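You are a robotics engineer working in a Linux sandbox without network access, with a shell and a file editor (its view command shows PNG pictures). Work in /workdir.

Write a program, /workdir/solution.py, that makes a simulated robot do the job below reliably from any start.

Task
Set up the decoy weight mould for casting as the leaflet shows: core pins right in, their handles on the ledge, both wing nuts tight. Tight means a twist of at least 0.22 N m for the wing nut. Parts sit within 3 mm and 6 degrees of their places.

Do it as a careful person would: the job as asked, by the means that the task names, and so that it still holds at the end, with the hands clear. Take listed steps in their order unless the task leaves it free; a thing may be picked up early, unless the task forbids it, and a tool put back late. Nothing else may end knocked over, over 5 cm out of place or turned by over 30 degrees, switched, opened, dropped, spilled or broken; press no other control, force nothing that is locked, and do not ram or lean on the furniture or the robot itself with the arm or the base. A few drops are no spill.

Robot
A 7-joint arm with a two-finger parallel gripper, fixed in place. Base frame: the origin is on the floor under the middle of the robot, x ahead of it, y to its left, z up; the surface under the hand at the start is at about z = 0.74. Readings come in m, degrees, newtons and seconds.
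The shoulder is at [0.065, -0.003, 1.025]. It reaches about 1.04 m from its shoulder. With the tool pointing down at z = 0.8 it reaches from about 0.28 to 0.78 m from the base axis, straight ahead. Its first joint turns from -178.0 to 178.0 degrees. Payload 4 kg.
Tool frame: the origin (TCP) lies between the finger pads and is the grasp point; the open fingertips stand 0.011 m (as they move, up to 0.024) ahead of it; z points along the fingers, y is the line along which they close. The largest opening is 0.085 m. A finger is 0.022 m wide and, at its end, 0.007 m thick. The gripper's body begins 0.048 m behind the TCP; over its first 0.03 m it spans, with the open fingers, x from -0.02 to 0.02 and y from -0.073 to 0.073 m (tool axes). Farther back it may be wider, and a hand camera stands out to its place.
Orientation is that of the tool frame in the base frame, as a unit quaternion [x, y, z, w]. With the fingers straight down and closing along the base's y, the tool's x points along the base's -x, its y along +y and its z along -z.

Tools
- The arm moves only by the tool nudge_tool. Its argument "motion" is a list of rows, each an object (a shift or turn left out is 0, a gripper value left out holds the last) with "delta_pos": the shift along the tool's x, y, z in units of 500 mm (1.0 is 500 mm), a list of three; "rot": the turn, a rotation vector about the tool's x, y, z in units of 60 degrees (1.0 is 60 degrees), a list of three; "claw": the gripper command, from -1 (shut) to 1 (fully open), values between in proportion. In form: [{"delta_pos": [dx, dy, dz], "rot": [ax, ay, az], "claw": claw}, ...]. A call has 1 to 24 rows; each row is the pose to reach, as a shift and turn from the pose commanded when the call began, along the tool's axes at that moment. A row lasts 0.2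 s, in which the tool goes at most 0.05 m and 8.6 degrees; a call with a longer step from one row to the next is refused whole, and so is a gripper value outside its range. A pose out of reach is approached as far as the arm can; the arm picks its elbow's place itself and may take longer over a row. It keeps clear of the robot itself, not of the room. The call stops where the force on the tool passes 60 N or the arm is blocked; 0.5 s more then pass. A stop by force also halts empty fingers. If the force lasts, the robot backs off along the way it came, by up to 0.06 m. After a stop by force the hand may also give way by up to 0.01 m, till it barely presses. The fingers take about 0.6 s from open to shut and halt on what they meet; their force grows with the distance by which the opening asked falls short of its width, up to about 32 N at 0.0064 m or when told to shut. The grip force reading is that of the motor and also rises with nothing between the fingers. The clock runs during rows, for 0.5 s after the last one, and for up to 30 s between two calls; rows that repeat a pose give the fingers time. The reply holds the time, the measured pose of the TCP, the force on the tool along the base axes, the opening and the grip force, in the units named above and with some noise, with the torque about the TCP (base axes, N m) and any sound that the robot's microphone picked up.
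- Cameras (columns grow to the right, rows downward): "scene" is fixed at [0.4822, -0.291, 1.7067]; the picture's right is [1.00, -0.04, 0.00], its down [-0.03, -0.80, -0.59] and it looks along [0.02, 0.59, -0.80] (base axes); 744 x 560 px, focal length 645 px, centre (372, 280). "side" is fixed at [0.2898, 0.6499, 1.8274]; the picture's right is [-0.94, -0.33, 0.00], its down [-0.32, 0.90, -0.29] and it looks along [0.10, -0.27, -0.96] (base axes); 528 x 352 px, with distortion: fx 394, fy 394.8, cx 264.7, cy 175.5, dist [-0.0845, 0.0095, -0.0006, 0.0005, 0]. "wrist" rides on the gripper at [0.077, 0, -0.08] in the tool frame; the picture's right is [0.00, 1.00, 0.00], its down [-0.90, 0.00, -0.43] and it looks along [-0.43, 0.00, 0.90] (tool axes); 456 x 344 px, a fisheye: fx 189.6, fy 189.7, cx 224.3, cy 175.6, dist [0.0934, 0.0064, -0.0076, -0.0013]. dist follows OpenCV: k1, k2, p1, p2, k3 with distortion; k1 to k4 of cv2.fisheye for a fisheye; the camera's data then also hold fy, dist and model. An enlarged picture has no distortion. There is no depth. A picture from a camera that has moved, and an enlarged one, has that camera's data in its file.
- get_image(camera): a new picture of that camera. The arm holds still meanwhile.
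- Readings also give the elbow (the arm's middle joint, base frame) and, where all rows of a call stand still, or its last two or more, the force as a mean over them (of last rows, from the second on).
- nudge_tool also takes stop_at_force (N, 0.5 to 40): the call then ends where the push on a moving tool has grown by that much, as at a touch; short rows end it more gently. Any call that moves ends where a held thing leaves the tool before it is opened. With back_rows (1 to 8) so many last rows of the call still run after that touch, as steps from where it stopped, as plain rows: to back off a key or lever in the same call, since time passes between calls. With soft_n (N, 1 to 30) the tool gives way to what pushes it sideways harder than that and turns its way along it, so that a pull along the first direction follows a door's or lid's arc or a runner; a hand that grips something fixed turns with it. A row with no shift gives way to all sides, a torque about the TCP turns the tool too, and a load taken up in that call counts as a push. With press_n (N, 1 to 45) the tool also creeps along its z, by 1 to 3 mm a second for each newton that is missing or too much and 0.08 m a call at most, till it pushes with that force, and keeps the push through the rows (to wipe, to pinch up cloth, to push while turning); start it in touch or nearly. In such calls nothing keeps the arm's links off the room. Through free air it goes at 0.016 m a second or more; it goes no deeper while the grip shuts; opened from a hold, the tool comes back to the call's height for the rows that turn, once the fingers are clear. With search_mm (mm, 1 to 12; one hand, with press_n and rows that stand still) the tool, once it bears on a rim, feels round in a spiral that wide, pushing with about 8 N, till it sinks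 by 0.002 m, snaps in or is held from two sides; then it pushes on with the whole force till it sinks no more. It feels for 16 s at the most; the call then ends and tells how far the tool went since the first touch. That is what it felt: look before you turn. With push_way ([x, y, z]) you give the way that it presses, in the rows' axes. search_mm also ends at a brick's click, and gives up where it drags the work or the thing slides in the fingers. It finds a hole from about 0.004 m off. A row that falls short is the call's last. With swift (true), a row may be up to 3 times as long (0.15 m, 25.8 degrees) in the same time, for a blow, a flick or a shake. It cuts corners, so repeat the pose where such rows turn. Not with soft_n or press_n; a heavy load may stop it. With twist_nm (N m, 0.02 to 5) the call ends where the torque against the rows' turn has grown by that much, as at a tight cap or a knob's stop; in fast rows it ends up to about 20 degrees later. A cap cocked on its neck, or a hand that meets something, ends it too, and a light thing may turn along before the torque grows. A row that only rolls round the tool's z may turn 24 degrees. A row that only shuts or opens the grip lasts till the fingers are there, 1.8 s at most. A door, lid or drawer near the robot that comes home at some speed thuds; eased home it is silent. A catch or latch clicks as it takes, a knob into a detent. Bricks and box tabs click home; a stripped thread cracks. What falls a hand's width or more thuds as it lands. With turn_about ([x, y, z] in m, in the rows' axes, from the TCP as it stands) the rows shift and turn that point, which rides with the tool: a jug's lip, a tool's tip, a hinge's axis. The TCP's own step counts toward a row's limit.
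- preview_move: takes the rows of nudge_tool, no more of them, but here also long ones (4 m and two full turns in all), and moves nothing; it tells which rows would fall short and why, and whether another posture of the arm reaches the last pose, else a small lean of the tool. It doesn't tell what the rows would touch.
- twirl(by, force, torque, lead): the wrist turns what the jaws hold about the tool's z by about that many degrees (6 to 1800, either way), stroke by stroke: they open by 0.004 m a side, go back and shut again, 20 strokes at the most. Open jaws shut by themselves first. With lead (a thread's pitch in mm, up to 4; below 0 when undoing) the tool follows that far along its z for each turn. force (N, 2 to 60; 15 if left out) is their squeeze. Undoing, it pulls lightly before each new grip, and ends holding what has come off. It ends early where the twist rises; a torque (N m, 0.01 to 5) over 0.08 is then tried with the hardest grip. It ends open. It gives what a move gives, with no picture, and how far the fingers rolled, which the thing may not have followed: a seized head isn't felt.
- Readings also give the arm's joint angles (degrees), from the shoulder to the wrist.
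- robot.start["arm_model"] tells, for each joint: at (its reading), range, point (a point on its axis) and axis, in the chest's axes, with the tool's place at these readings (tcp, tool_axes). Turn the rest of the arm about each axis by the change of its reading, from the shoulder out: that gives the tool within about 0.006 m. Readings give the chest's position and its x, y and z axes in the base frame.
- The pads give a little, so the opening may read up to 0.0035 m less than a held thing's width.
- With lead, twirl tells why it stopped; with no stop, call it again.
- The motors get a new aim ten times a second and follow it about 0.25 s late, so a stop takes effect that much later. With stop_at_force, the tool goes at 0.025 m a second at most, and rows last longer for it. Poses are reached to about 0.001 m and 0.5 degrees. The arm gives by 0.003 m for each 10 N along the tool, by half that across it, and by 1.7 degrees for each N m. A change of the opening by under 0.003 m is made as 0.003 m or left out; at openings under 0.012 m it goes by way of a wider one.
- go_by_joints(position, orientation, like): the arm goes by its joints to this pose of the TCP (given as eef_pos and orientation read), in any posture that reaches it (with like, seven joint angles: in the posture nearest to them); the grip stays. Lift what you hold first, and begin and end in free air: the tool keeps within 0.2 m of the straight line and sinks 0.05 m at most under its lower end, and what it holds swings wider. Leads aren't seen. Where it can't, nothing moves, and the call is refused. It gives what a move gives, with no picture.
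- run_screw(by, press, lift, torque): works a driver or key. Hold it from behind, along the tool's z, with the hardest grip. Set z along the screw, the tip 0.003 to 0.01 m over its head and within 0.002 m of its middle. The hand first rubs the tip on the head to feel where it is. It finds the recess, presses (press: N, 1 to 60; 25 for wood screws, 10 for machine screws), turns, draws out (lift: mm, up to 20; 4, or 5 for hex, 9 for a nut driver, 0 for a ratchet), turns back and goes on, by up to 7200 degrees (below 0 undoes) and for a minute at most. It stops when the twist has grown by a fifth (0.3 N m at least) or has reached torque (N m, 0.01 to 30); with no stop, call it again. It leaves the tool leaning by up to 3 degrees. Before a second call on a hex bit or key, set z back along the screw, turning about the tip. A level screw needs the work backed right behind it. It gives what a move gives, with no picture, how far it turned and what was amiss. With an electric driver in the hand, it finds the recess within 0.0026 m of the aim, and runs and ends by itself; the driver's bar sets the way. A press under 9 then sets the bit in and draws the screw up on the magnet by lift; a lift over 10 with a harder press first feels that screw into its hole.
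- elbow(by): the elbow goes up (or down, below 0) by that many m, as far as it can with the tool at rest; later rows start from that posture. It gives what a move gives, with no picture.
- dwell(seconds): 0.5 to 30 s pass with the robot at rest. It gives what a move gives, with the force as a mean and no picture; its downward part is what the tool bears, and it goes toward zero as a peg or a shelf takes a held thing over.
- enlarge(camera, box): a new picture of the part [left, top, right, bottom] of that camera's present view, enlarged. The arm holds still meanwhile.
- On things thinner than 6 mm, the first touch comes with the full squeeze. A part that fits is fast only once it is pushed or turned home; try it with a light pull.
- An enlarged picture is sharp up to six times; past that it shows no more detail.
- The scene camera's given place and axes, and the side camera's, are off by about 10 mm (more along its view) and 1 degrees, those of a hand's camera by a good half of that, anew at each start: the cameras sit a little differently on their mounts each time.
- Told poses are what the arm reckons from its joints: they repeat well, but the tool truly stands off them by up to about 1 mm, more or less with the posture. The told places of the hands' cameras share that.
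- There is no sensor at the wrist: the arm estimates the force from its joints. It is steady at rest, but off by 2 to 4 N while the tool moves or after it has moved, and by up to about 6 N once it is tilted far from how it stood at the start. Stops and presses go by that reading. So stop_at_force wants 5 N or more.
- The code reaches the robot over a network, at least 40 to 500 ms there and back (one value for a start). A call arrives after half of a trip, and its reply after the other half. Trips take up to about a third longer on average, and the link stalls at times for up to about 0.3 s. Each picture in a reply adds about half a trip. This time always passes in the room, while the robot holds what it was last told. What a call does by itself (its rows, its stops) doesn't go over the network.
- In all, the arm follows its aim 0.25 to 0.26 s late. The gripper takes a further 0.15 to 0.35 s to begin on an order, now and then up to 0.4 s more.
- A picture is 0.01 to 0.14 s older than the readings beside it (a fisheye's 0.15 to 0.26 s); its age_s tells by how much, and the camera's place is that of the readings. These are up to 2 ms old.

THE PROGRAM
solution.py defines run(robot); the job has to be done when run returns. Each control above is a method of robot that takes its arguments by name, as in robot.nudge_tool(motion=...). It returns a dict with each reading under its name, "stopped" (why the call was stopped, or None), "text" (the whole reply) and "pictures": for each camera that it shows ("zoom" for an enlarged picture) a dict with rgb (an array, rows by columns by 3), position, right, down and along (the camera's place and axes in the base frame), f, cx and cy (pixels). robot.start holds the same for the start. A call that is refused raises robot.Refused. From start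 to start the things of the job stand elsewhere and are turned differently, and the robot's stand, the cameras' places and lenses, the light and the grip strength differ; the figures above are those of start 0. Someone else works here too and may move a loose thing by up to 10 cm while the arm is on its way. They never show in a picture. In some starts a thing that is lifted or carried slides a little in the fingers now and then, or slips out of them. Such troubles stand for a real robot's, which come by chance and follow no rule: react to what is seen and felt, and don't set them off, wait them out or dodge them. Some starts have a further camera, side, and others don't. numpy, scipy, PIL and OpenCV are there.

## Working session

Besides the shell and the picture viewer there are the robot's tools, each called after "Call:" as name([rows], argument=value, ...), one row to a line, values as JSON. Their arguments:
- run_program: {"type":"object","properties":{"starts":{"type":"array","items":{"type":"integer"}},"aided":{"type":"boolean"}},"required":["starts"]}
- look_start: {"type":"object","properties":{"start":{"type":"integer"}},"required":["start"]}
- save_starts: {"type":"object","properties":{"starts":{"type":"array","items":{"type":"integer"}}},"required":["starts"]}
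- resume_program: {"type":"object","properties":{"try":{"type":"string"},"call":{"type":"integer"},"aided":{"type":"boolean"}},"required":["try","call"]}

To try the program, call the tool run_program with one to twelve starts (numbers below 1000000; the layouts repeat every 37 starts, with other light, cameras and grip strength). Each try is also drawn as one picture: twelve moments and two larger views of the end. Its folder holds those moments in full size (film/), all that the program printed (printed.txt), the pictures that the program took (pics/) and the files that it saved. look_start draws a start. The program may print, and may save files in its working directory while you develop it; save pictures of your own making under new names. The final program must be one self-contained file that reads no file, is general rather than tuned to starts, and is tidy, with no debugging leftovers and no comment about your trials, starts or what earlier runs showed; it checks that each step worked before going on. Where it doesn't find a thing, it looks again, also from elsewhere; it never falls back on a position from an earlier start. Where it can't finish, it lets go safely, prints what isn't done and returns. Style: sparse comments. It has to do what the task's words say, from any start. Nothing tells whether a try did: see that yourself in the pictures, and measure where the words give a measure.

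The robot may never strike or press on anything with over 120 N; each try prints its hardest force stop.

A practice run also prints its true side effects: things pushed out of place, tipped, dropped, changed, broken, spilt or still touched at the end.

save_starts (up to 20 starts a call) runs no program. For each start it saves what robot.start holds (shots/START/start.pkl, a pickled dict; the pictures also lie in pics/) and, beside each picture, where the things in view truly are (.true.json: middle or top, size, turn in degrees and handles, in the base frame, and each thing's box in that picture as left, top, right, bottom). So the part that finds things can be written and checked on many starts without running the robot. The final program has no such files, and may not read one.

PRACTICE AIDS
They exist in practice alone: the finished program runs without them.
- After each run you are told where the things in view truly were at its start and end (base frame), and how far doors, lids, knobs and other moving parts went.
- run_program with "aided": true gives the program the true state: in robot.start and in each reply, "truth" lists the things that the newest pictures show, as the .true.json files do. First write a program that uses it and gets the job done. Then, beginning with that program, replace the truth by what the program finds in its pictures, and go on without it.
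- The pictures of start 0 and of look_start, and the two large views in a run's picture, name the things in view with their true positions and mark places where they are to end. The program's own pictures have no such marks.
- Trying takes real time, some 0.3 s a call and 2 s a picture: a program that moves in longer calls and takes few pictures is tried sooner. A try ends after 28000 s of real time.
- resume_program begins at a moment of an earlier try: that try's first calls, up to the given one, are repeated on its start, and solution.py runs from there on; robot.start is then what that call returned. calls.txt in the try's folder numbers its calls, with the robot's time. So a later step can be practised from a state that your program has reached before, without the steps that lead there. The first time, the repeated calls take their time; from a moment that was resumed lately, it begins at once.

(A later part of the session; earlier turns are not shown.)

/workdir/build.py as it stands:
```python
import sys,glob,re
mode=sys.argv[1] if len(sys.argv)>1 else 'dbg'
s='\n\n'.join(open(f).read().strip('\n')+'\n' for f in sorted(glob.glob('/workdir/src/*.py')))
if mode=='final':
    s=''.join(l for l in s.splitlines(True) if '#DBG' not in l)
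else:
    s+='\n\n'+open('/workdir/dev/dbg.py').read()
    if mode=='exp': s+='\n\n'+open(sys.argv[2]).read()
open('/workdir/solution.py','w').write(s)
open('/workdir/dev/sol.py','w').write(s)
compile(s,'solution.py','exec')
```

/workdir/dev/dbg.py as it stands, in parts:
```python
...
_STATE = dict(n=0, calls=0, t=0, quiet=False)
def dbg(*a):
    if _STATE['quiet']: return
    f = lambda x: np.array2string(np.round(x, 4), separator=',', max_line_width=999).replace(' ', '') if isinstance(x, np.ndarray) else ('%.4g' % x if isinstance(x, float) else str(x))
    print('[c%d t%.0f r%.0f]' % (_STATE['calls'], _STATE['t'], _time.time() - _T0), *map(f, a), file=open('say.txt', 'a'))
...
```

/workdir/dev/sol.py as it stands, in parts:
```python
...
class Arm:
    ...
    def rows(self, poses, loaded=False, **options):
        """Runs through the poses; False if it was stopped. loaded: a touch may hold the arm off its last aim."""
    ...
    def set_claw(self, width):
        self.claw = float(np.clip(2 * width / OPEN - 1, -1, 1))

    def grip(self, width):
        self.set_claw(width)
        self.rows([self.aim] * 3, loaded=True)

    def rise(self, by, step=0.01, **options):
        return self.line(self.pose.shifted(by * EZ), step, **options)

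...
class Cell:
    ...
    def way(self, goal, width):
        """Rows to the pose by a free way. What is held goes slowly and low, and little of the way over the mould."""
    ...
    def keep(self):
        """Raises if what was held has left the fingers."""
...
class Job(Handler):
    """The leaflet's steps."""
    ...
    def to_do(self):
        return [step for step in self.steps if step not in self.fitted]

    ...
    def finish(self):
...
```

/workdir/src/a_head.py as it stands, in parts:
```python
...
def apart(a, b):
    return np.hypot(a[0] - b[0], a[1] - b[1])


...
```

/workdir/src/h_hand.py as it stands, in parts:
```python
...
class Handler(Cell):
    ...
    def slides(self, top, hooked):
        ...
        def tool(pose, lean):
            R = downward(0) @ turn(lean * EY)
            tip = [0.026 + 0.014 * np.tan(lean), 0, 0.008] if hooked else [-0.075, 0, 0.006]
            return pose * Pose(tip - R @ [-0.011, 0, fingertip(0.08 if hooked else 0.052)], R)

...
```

View /workdir/m1.png

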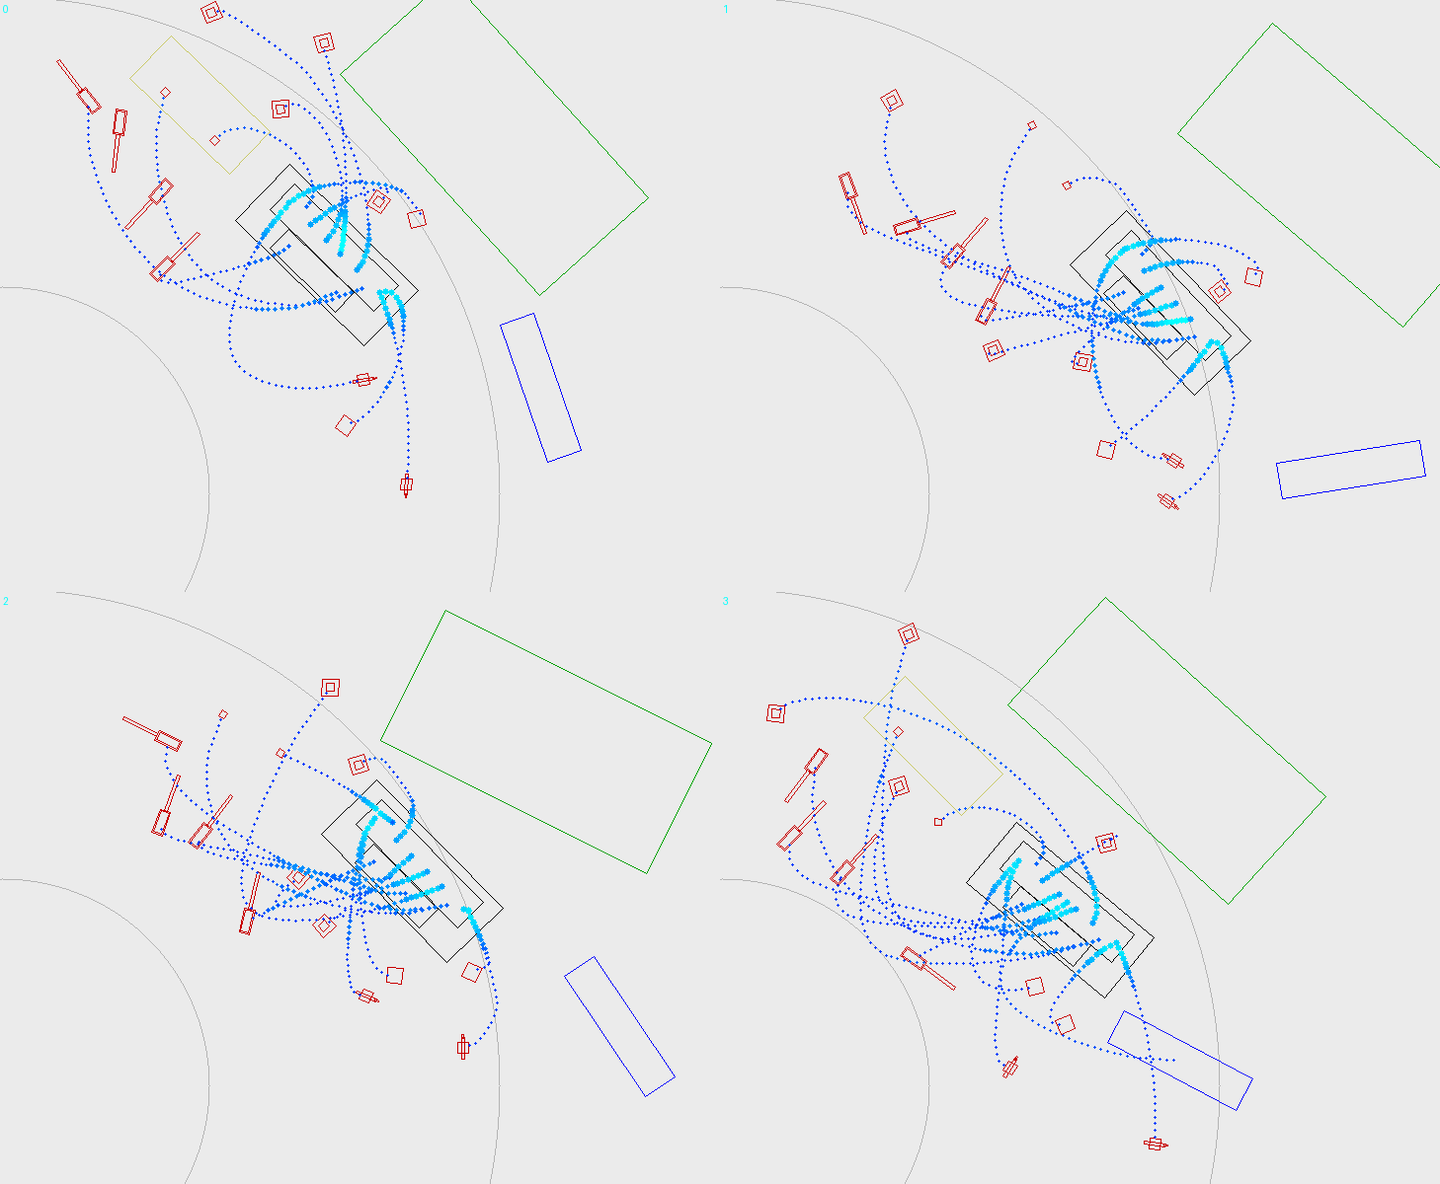

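```bash
cd /workdir && sed -i 's/tip = \[0.026 + 0.014 \* np.tan(lean), 0, 0.008\]/tip = [0.026 + 0.0165 * np.tan(lean), 0, 0.0055]/' src/h_hand.py && cat > dev/e_drop.py <<'E'
class Dropper(Job):
    """Practice only: lets go of things on the way."""
    schedule = {}
    def travel(self, goal, width=None):
        step = (self.to_do() or [None])[0]
        near = self.base is not None and self.held is not None and step and apart((goal * self.inside).p, self.base.pose(step[0].places[step[1]])) < 0.01
        key = step and (step[0].__name__, step[1])
        if near and key in self.schedule:
            left = self.schedule.pop(key)
            poses = self.way(goal, width)
            n = max([i for i, p in enumerate(poses) if apart(p.p, goal.p) >= left] + [2])
            arm = self.arm
            head, tail = poses[:max(n - 3, 1)], poses[max(n - 3, 1):n + 3]
            arm.rows(head)
            arm.set_claw(arm.width + 0.012)
            arm.rows(tail)
            dbg('DROP', key, left)
            arm.grip(arm.width); arm.rise(0.03); arm.grip(0)
            self.keep()
        return Job.travel(self, goal, width)
def _go(job, schedule, budget=800):
    _STATE['budget'] = budget
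    job.schedule = dict(schedule)
    try:
        job.finish(); print('The mould is set up.')
    except Trouble as t:
        print('Stopped:', t, len(job.to_do()))
E
cp dev/e_drop.py /tmp/e1.py; cat >> /tmp/e1.py <<'E'
def run(robot):
    _go(Dropper(robot), {('Pin',0):.12,('Pin',1):.02,('Core',0):.1,('Core',1):.04,('Core',3):.015,('Top',0):.15,('Collar',0):.12,('Collar',1):.015,('Nut',0):.12,('Nut',1):.015,('Cup',0):.12,('Cup',2):.02}, 950)
E
python3 build.py exp /tmp/e1.py
```

```text
(no output)
```

Call:
run_program(starts=[1,3], aided=true)

```text
start 1: the program crashed; ended at 1649 s after 950 calls; force stops 0; side effects: none; picture: runs/020_start1/film.png
truly, at the start (base frame, m): guide pin middle [0.396, 0.608, 0.756], turned 163.0 degrees; guide pin middle [0.533, 0.509, 0.756], turned 131.0 degrees; core pin middle [0.177, 0.576, 0.748], turned 118.0 degrees; pouring cup middle [0.28, 0.388, 0.755], turned 141.0 degrees; core pin middle [0.217, 0.433, 0.748], turned -25.0 degrees; pouring cup middle [0.63, 0.389, 0.755], turned 67.0 degrees; core pin middle [0.327, 0.427, 0.748], turned 39.0 degrees; pouring cup middle [0.349, 0.752, 0.755], turned 15.0 degrees; core pin middle [0.39, 0.265, 0.748], turned 64.0 degrees; pouring cup middle [0.511, 0.187, 0.755], turned 74.0 degrees; mould top middle [0.816, 0.112, 0.751], turned 121.0 degrees; brass collar middle [0.8, 0.328, 0.744], turned 65.0 degrees; brass collar middle [0.614, 0.141, 0.744], turned 52.0 degrees; wing nut middle [0.62, 0.073, 0.75], turned -134.0 degrees; wing nut middle [0.575, 0.102, 0.75], turned -75.0 degrees; pin block middle [0.389, 0.53, 0.746], turned -45.0 degrees
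truly, at the end (base frame, m): guide pin middle [0.612, 0.259, 0.766], turned 122.0 degrees; core pin middle [0.595, 0.273, 0.766], turned -45.0 degrees; pouring cup middle [0.511, 0.148, 0.751], turned 86.0 degrees; core pin middle [0.572, 0.295, 0.766], turned -46.0 degrees; pouring cup middle [0.539, 0.352, 0.794], turned 58.0 degrees; core pin middle [0.549, 0.318, 0.766], turned -39.0 degrees; pouring cup middle [0.349, 0.752, 0.755], turned 15.0 degrees; core pin middle [0.527, 0.341, 0.766], turned -46.0 degrees; pouring cup middle [0.562, 0.33, 0.794], turned -125.0 degrees; mould top middle [0.573, 0.319, 0.777], turned 135.0 degrees; brass collar middle [0.637, 0.254, 0.792], turned 108.0 degrees; brass collar middle [0.508, 0.384, 0.792], turned 97.0 degrees; wing nut middle [0.638, 0.253, 0.806], turned -111.0 degrees; wing nut middle [0.508, 0.383, 0.806], turned -60.0 degrees; pin block middle [0.389, 0.53, 0.746], turned -45.0 degrees
Traceback (most recent call last):
  File "solution.py", line 1881, in run
    _go(Dropper(robot), {('Pin',0):.12,('Pin',1):.02,('Core',0):.1,('Core',1):.04,('Core',3):.015,('Top',0):.15,('Collar',0):.12,('Collar',1):.015,('Nut',0):.12,('Nut',1):.015,('Cup',0):.12,('Cup',2):.02}, 950)
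    ~~~^^^^^^^^^^^^^^^^^^^^^^^^^^^^^^^^^^^^^^^^^^^^^^^^^^^^^^^^^^^^^^^^^^^^^^^^^^^^^^^^^^^^^^^^^^^^^^^^^^^^^^^^^^^^^^^^^^^^^^^^^^^^^^^^^^^^^^^^^^^^^^^^^^^^^^^^^^^^^^^^^^^^^^^^^^^^^^^^^^^^^^^^^^^^^^^^^^^^^^^^^^^
  File "solution.py", line 1877, in _go
    job.finish(); print('The mould is set up.')
    ~~~~~~~~~~^^
  File "solution.py", line 1755, in finish
    if not self.advance(in_a_row > 0):
           ~~~~~~~~~~~~^^^^^^^^^^^^^^
  File "solution.py", line 1743, in advance
    self.fit(*step)
    ~~~~~~~~^^^^^^^
  File "solution.py", line 1705, in fit
    goal = self.fetch(kind, goals, goals[0].p)
  File "solution.py", line 1550, in fetch
    thing, view = self.find(kind, near)
                  ~~~~~~~~~^^^^^^^^^^^^
  File "solution.py", line 1430, in find
    view = self.view(near, max(0.18, 1.6 * half), half)
  File "solution.py", line 988, in view
    self.travel(pose, OPEN)
    ~~~~~~~~~~~^^^^^^^^^^^^
  File "solution.py", line 1872, in travel
    return Job.travel(self, goal, width)
           ~~~~~~~~~~^^^^^^^^^^^^^^^^^^^
  File "solution.py", line 949, in travel
    arm.rows(poses)
    ~~~~~~~~^^^^^^^
  File "solution.py", line 740, in rows
    self.read(self.call('nudge_tool', motion=motion, **options))
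              ~~~~~~~~~^^^^^^^^^^^^^^^^^^^^^^^^^^^^^^^^^^^^^^^^
  File "solution.py", line 729, in call
    _tick()  #DBG
    ~~~~~^^
  File "solution.py", line 1850, in _tick
    if _STATE['own'] > _STATE.get('budget', 800): raise SystemError('debug budget used up')
                                                  ^^^^^^^^^^^^^^^^^^^^^^^^^^^^^^^^^^^^^^^^^
SystemError: debug budget used up

start 3: the program crashed; ended at 506 s after 252 calls; force stops 0; side effects: none; picture: runs/020_start3/film.png
truly, at the start (base frame, m): guide pin middle [0.334, 0.509, 0.76], turned -50.0 degrees; guide pin middle [0.398, 0.432, 0.76], turned -50.0 degrees; core pin middle [0.193, 0.461, 0.748], turned 103.0 degrees; pouring cup middle [0.188, 0.581, 0.755], turned -173.0 degrees; core pin middle [0.266, 0.431, 0.748], turned -35.0 degrees; pouring cup middle [0.507, 0.633, 0.755], turned -115.0 degrees; core pin middle [0.281, 0.374, 0.748], turned -38.0 degrees; pouring cup middle [0.63, 0.39, 0.755], turned -73.0 degrees; core pin middle [0.332, 0.321, 0.748], turned 1.0 degrees; pouring cup middle [0.424, 0.589, 0.755], turned -75.0 degrees; mould top middle [0.861, 0.062, 0.751], turned -133.0 degrees; brass collar middle [0.507, 0.218, 0.744], turned -21.0 degrees; brass collar middle [0.391, 0.219, 0.744], turned -60.0 degrees; wing nut middle [0.618, 0.106, 0.75], turned -155.0 degrees; wing nut middle [0.678, 0.053, 0.75], turned 170.0 degrees; pin block middle [0.383, 0.485, 0.746], turned -50.0 degrees
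truly, at the end (base frame, m): guide pin middle [0.47, 0.521, 0.745], turned 110.0 degrees; guide pin middle [0.51, 0.479, 0.745], turned 140.0 degrees; core pin middle [0.193, 0.461, 0.748], turned 103.0 degrees; pouring cup middle [0.188, 0.581, 0.755], turned -173.0 degrees; core pin middle [0.266, 0.431, 0.748], turned -35.0 degrees; pouring cup middle [0.507, 0.633, 0.755], turned -115.0 degrees; core pin middle [0.281, 0.374, 0.748], turned -38.0 degrees; pouring cup middle [0.63, 0.39, 0.755], turned -73.0 degrees; core pin middle [0.332, 0.321, 0.748], turned 1.0 degrees; pouring cup middle [0.424, 0.589, 0.755], turned -75.0 degrees; mould top middle [0.861, 0.062, 0.751], turned -133.0 degrees; brass collar middle [0.507, 0.218, 0.744], turned -21.0 degrees; brass collar middle [0.391, 0.219, 0.744], turned -60.0 degrees; wing nut middle [0.618, 0.106, 0.75], turned -155.0 degrees; wing nut middle [0.678, 0.053, 0.75], turned 170.0 degrees
81, in run
    _go(Dropper(robot), {('Pin',0):.12,('Pin',1):.02,('Core',0):.1,('Core',1):.04,('Core',3):.015,('Top',0):.15,('Collar',0):.12,('Collar',1):.015,('Nut',0):.12,('Nut',1):.015,('Cup',0):.12,('Cup',2):.02}, 950)
    ~~~^^^^^^^^^^^^^^^^^^^^^^^^^^^^^^^^^^^^^^^^^^^^^^^^^^^^^^^^^^^^^^^^^^^^^^^^^^^^^^^^^^^^^^^^^^^^^^^^^^^^^^^^^^^^^^^^^^^^^^^^^^^^^^^^^^^^^^^^^^^^^^^^^^^^^^^^^^^^^^^^^^^^^^^^^^^^^^^^^^^^^^^^^^^^^^^^^^^^^^^^^^^
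  File "solution.py", line 1877, in _go
    job.finish(); print('The mould is set up.')
    ~~~~~~~~~~^^
  File "solution.py", line 1755, in finish
    if not self.advance(in_a_row > 0):
           ~~~~~~~~~~~~^^^^^^^^^^^^^^
  File "solution.py", line 1743, in advance
    self.fit(*step)
    ~~~~~~~~^^^^^^^
  File "solution.py", line 1705, in fit
    goal = self.fetch(kind, goals, goals[0].p)
  File "solution.py", line 1550, in fetch
    thing, view = self.find(kind, near)
                  ~~~~~~~~~^^^^^^^^^^^^
  File "solution.py", line 1441, in find
    self.retrieve()
    ~~~~~~~~~~~~~^^
  File "solution.py", line 1413, in retrieve
    patch = self.search(kind, near)
  File "solution.py", line 1400, in search
    view = self.view(patch.mean(0), max(0.18, 4 * kind.size), max(0.075, 2.5 * kind.size)) or view
           ~~~~~~~~~^^^^^^^^^^^^^^^^^^^^^^^^^^^^^^^^^^^^^^^^^^^^^^^^^^^^^^^^^^^^^^^^^^^^^^
  File "solution.py", line 988, in view
    self.travel(pose, OPEN)
    ~~~~~~~~~~~^^^^^^^^^^^^
  File "solution.py", line 1872, in travel
    return Job.travel(self, goal, width)
           ~~~~~~~~~~^^^^^^^^^^^^^^^^^^^
  File "solution.py", line 955, in travel
    arm.plain_posture()
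    ~~~~~~~~~~~~~~~~~^^
  File "solution.py", line 775, in plain_posture
    self.read(self.call('go_by_joints', position=goal.p.tolist(), like=[out / DEG, 15, 0, 85, 0, 80, 0],
              ~~~~~~~~~^^^^^^^^^^^^^^^^^^^^^^^^^^^^^^^^^^^^^^^^^^^^^^^^^^^^^^^^^^^^^^^^^^^^^^^^^^^^^^^^^
                        orientation=Rotation.from_matrix(goal.R).as_quat().tolist()))
                        ^^^^^^^^^^^^^^^^^^^^^^^^^^^^^^^^^^^^^^^^^^^^^^^^^^^^^^^^^^^^
  File "solution.py", line 730, in call
    self.last = getattr(self.robot, name)(**arguments); return self.last  #DBG
                ~~~~~~~~~~~~~~~~~~~~~~~~~^^^^^^^^^^^^^
           ~~~~~~~~~~~~^^
Refused: it found no way there; nothing moved
```

```bash
cd /workdir; for s in 1 3; do echo == $s; grep -E "DROP|TROUBLE|gather|patch|plain|out of reach|draw|lean -?[1-9]" runs/020_start$s/say.txt | sed -E 's/ t[0-9]+ r[0-9]+\]/]/; s/ to \[[^]]*\]//; s/ T \[[^]]*\]//' | cut -c1-130 | head -70; done
```

```text
== 1
[c1] plain posture [71.1,15.9,-1.3,88.9,0.1,75.1,0.]
[c40] DROP ('Pin', 0) 0.12
[c44] TROUBLE a guide pin slipped out of the fingers
[c78] DROP ('Pin', 1) 0.02
[c82] TROUBLE a guide pin slipped out of the fingers
[c86] patch 28 guide pin 426 [0.5638,0.2462,0.7653]
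[c86] gather guide pin width 0.01316 z 0.0175 lean -4 slack 0.02
[c126] DROP ('Core', 0) 0.1
[c130] TROUBLE a core pin slipped out of the fingers
[c162] DROP ('Core', 1) 0.04
[c166] TROUBLE a core pin slipped out of the fingers
[c220] DROP ('Core', 3) 0.015
[c224] TROUBLE a core pin slipped out of the fingers
[c274] draw 0.1923 7 hooked False None
[c293] DROP ('Top', 0) 0.15
[c297] TROUBLE a mould top slipped out of the fingers
[c335] DROP ('Collar', 0) 0.12
[c339] TROUBLE a brass collar slipped out of the fingers
[c362] plan brass collar lean 18 slack 0.018 cost 1.356
[c370] DROP ('Collar', 1) 0.015
[c374] TROUBLE a brass collar slipped out of the fingers
[c420] DROP ('Nut', 0) 0.12
[c424] TROUBLE a wing nut slipped out of the fingers
[c527] DROP ('Nut', 1) 0.015
[c531] TROUBLE a wing nut slipped out of the fingers
[c538] plan wing nut lean 13 slack 0.018 cost 2.867
[c554] TROUBLE a wing nut slipped out of the fingers
[c679] DROP ('Cup', 0) 0.12
[c683] TROUBLE a pouring cup slipped out of the fingers
[c706] patch 171 pouring cup 952 [0.5289,0.2163,0.7478]
[c706] gather pouring cup width 0.02556 z -1.91e-14 lean 0 slack 0.02
[c719] patch 173 pouring cup 964 [0.478,0.1811,0.7478]
[c719] gather pouring cup width 0.02479 z -1.987e-14 lean 0 slack 0.02
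[c732] patch 175 pouring cup 957 [0.48,0.18,0.7478]
[c732] gather pouring cup width 0.02493 z -1.976e-14 lean -4 slack 0.02
[c745] patch 177 pouring cup 964 [0.4802,0.1804,0.7478]
[c745] gather pouring cup width 0.02519 z -2.021e-14 lean 0 slack 0.02
[c758] patch 179 pouring cup 958 [0.4793,0.1819,0.7478]
[c758] gather pouring cup width 0.02494 z -2.021e-14 lean 0 slack 0.02
[c769] patch 180 pouring cup 942 [0.4795,0.1819,0.7478]
[c771] patch 181 pouring cup 971 [0.4793,0.1815,0.7478]
[c771] gather pouring cup width 0.02481 z -2.154e-14 lean 0 slack 0.02
[c782] TROUBLE a pouring cup could not be made out
[c787] patch 185 pouring cup 951 [0.4791,0.1813,0.7478]
[c787] gather pouring cup width 0.0259 z -1.943e-14 lean 0 slack 0.02
[c800] patch 187 pouring cup 963 [0.4803,0.18,0.7478]
[c800] gather pouring cup width 0.02573 z -1.987e-14 lean 0 slack 0.02
[c811] patch 188 pouring cup 929 [0.4781,0.1813,0.7478]
[c813] patch 189 pouring cup 979 [0.4777,0.1815,0.7478]
[c813] gather pouring cup width 0.02755 z -2.165e-14 lean -13 slack 0.02
[c828] plan pouring cup lean -13 slack 0.018 cost 0.5411
[c841] rows 5  err [85.6,6.,-116.1] [-0.1,-0.2,-0.1] F [-0.7,2.4,3.7] w 0.0301 q [-14,145,-71,13]  ['out of reach, approached as f
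[c842] plain posture [10.3,15.9,1.4,88.8,-0.4,75.2,0.8]
[c870] DROP ('Cup', 2) 0.02
[c874] TROUBLE a pouring cup slipped out of the fingers
[c876] patch 200 pouring cup 205 [0.498,0.283,0.7478]
[c878] patch 201 pouring cup 644 [0.5407,0.2879,0.7653]
[c878] gather pouring cup width 0.01107 z 0.0335 lean 0 slack 0.02
[c886] patch 202 pouring cup 384 [0.5353,0.2816,0.7653]
[c888] patch 203 pouring cup 485 [0.5366,0.2828,0.7653]
[c888] gather pouring cup width 0.01145 z 0.0335 lean 0 slack 0.02
[c913] patch 212 pouring cup 966 [0.5333,0.1796,0.7478]
[c913] gather pouring cup width 0.02485 z -1.976e-14 lean 0 slack 0.02
[c926] patch 214 pouring cup 956 [0.5112,0.1504,0.7478]
[c926] gather pouring cup width 0.02509 z -2.032e-14 lean 0 slack 0.02
[c939] patch 216 pouring cup 964 [0.5108,0.1496,0.7478]
[c939] gather pouring cup width 0.0267 z -2.032e-14 lean 0 slack 0.02
== 3
[c1] plain posture [77.,16.2,-1.3,88.5,0.6,75.5,-0.5]
[c66] patch 29 guide pin 79 [0.3622,0.1609,0.748]
[c76] patch 34 guide pin 128 [0.3321,0.3242,0.748]
[c84] patch 38 guide pin 96 [0.3172,0.0221,0.748]
[c97] patch 44 guide pin 101 [0.426,-0.1081,0.748]
[c102] patch 46 guide pin 370 [0.8791,0.3141,0.748]
[c124] DROP ('Pin', 0) 0.12
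[c128] TROUBLE a guide pin slipped out of the fingers
[c142] TROUBLE a guide pin slipped out of the fingers
[c144] patch 59 guide pin 571 [0.6221,0.4487,0.748]
[c146] patch 60 guide pin 313 [0.6223,0.4487,0.748]
[c146] gather guide pin width 0.008573 z 0.008 lean -4 slack 0.02
[c158] patch 63 guide pin 305 [0.6124,0.4397,0.748]
[c158] gather guide pin width 0.008033 z -7.772e-16 lean 0 slack 0.02
[c169] patch 64 guide pin 298 [0.51,0.4816,0.748]
[c185] patch 68 guide pin 284 [0.5118,0.4961,0.748]
[c185] gather guide pin width 0.006527 z -2.554e-15 lean 0 slack 0.02
[c196] patch 69 guide pin 299 [0.5095,0.4794,0.748]
[c198] patch 70 guide pin 275 [0.51,0.4795,0.748]
[c198] gather guide pin width 0.006403 z 0.008 lean -4 slack 0.02
[c206] patch 71 guide pin 295 [0.5105,0.4783,0.748]
[c208] patch 72 guide pin 85 [0.4425,0.5033,0.748]
[c208] gather guide pin width 0.008722 z 0.012 lean -4 slack 0.02
[c216] patch 73 guide pin 318 [0.5099,0.4785,0.748]
[c218] patch 74 guide pin 299 [0.4747,0.5088,0.748]
[c218] gather guide pin width 0.007334 z 0.008 lean 0 slack 0.02
[c226] patch 75 guide pin 282 [0.5101,0.4787,0.748]
[c228] patch 76 guide pin 295 [0.4751,0.508,0.748]
[c228] gather guide pin width 0.007096 z 0.008 lean 0 slack 0.02
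[c242] patch 80 guide pin 83 [0.362,0.1602,0.748]
[c248] patch 83 guide pin 445 [-0.0321,0.199,0.748]
[c249] rows 9  err [65.6,22.3,43.7] [5.,-0.8,-19.9] F [0.6,1.,0.4] w 0.0852 q [-20,136,45,-7]  ["out of reach, approached as far a
```

```bash
cd /workdir; ls; ls dev src; wc -l src/*.py
```

```text
base0.py
build.py
dev
m1.png
m2.png
mont.py
pics
runs
shots
solution.py
src
start0
dev:
dbg.py
e1.py
e2.py
e3.py
e4.py
e_drop.py
e_lift.py
ef.py
fake.py
layouts.pkl
log.sh
m10.py
m5.py
m6.py
m7.py
m8.py
m9.py
meas1.py
meas2.py
meas3.py
meas4.py
meas5.py
mklay.py
resume.py
sol.py
st.py
stats.py
sum.sh
t_base.py
t_draw.py
t_fit.py
t_leaf.py
t_plan.py
t_show.py
t_spot.py
t_way.py
tools.py

src:
a_head.py
b_view.py
c_things.py
d_spot.py
e_arm.py
f_room.py
g_cell.py
h_hand.py
i_job.py
  105 src/a_head.py
  149 src/b_view.py
  253 src/c_things.py
  154 src/d_spot.py
  135 src/e_arm.py
   77 src/f_room.py
  308 src/g_cell.py
  331 src/h_hand.py
  251 src/i_job.py
 1763 total
```

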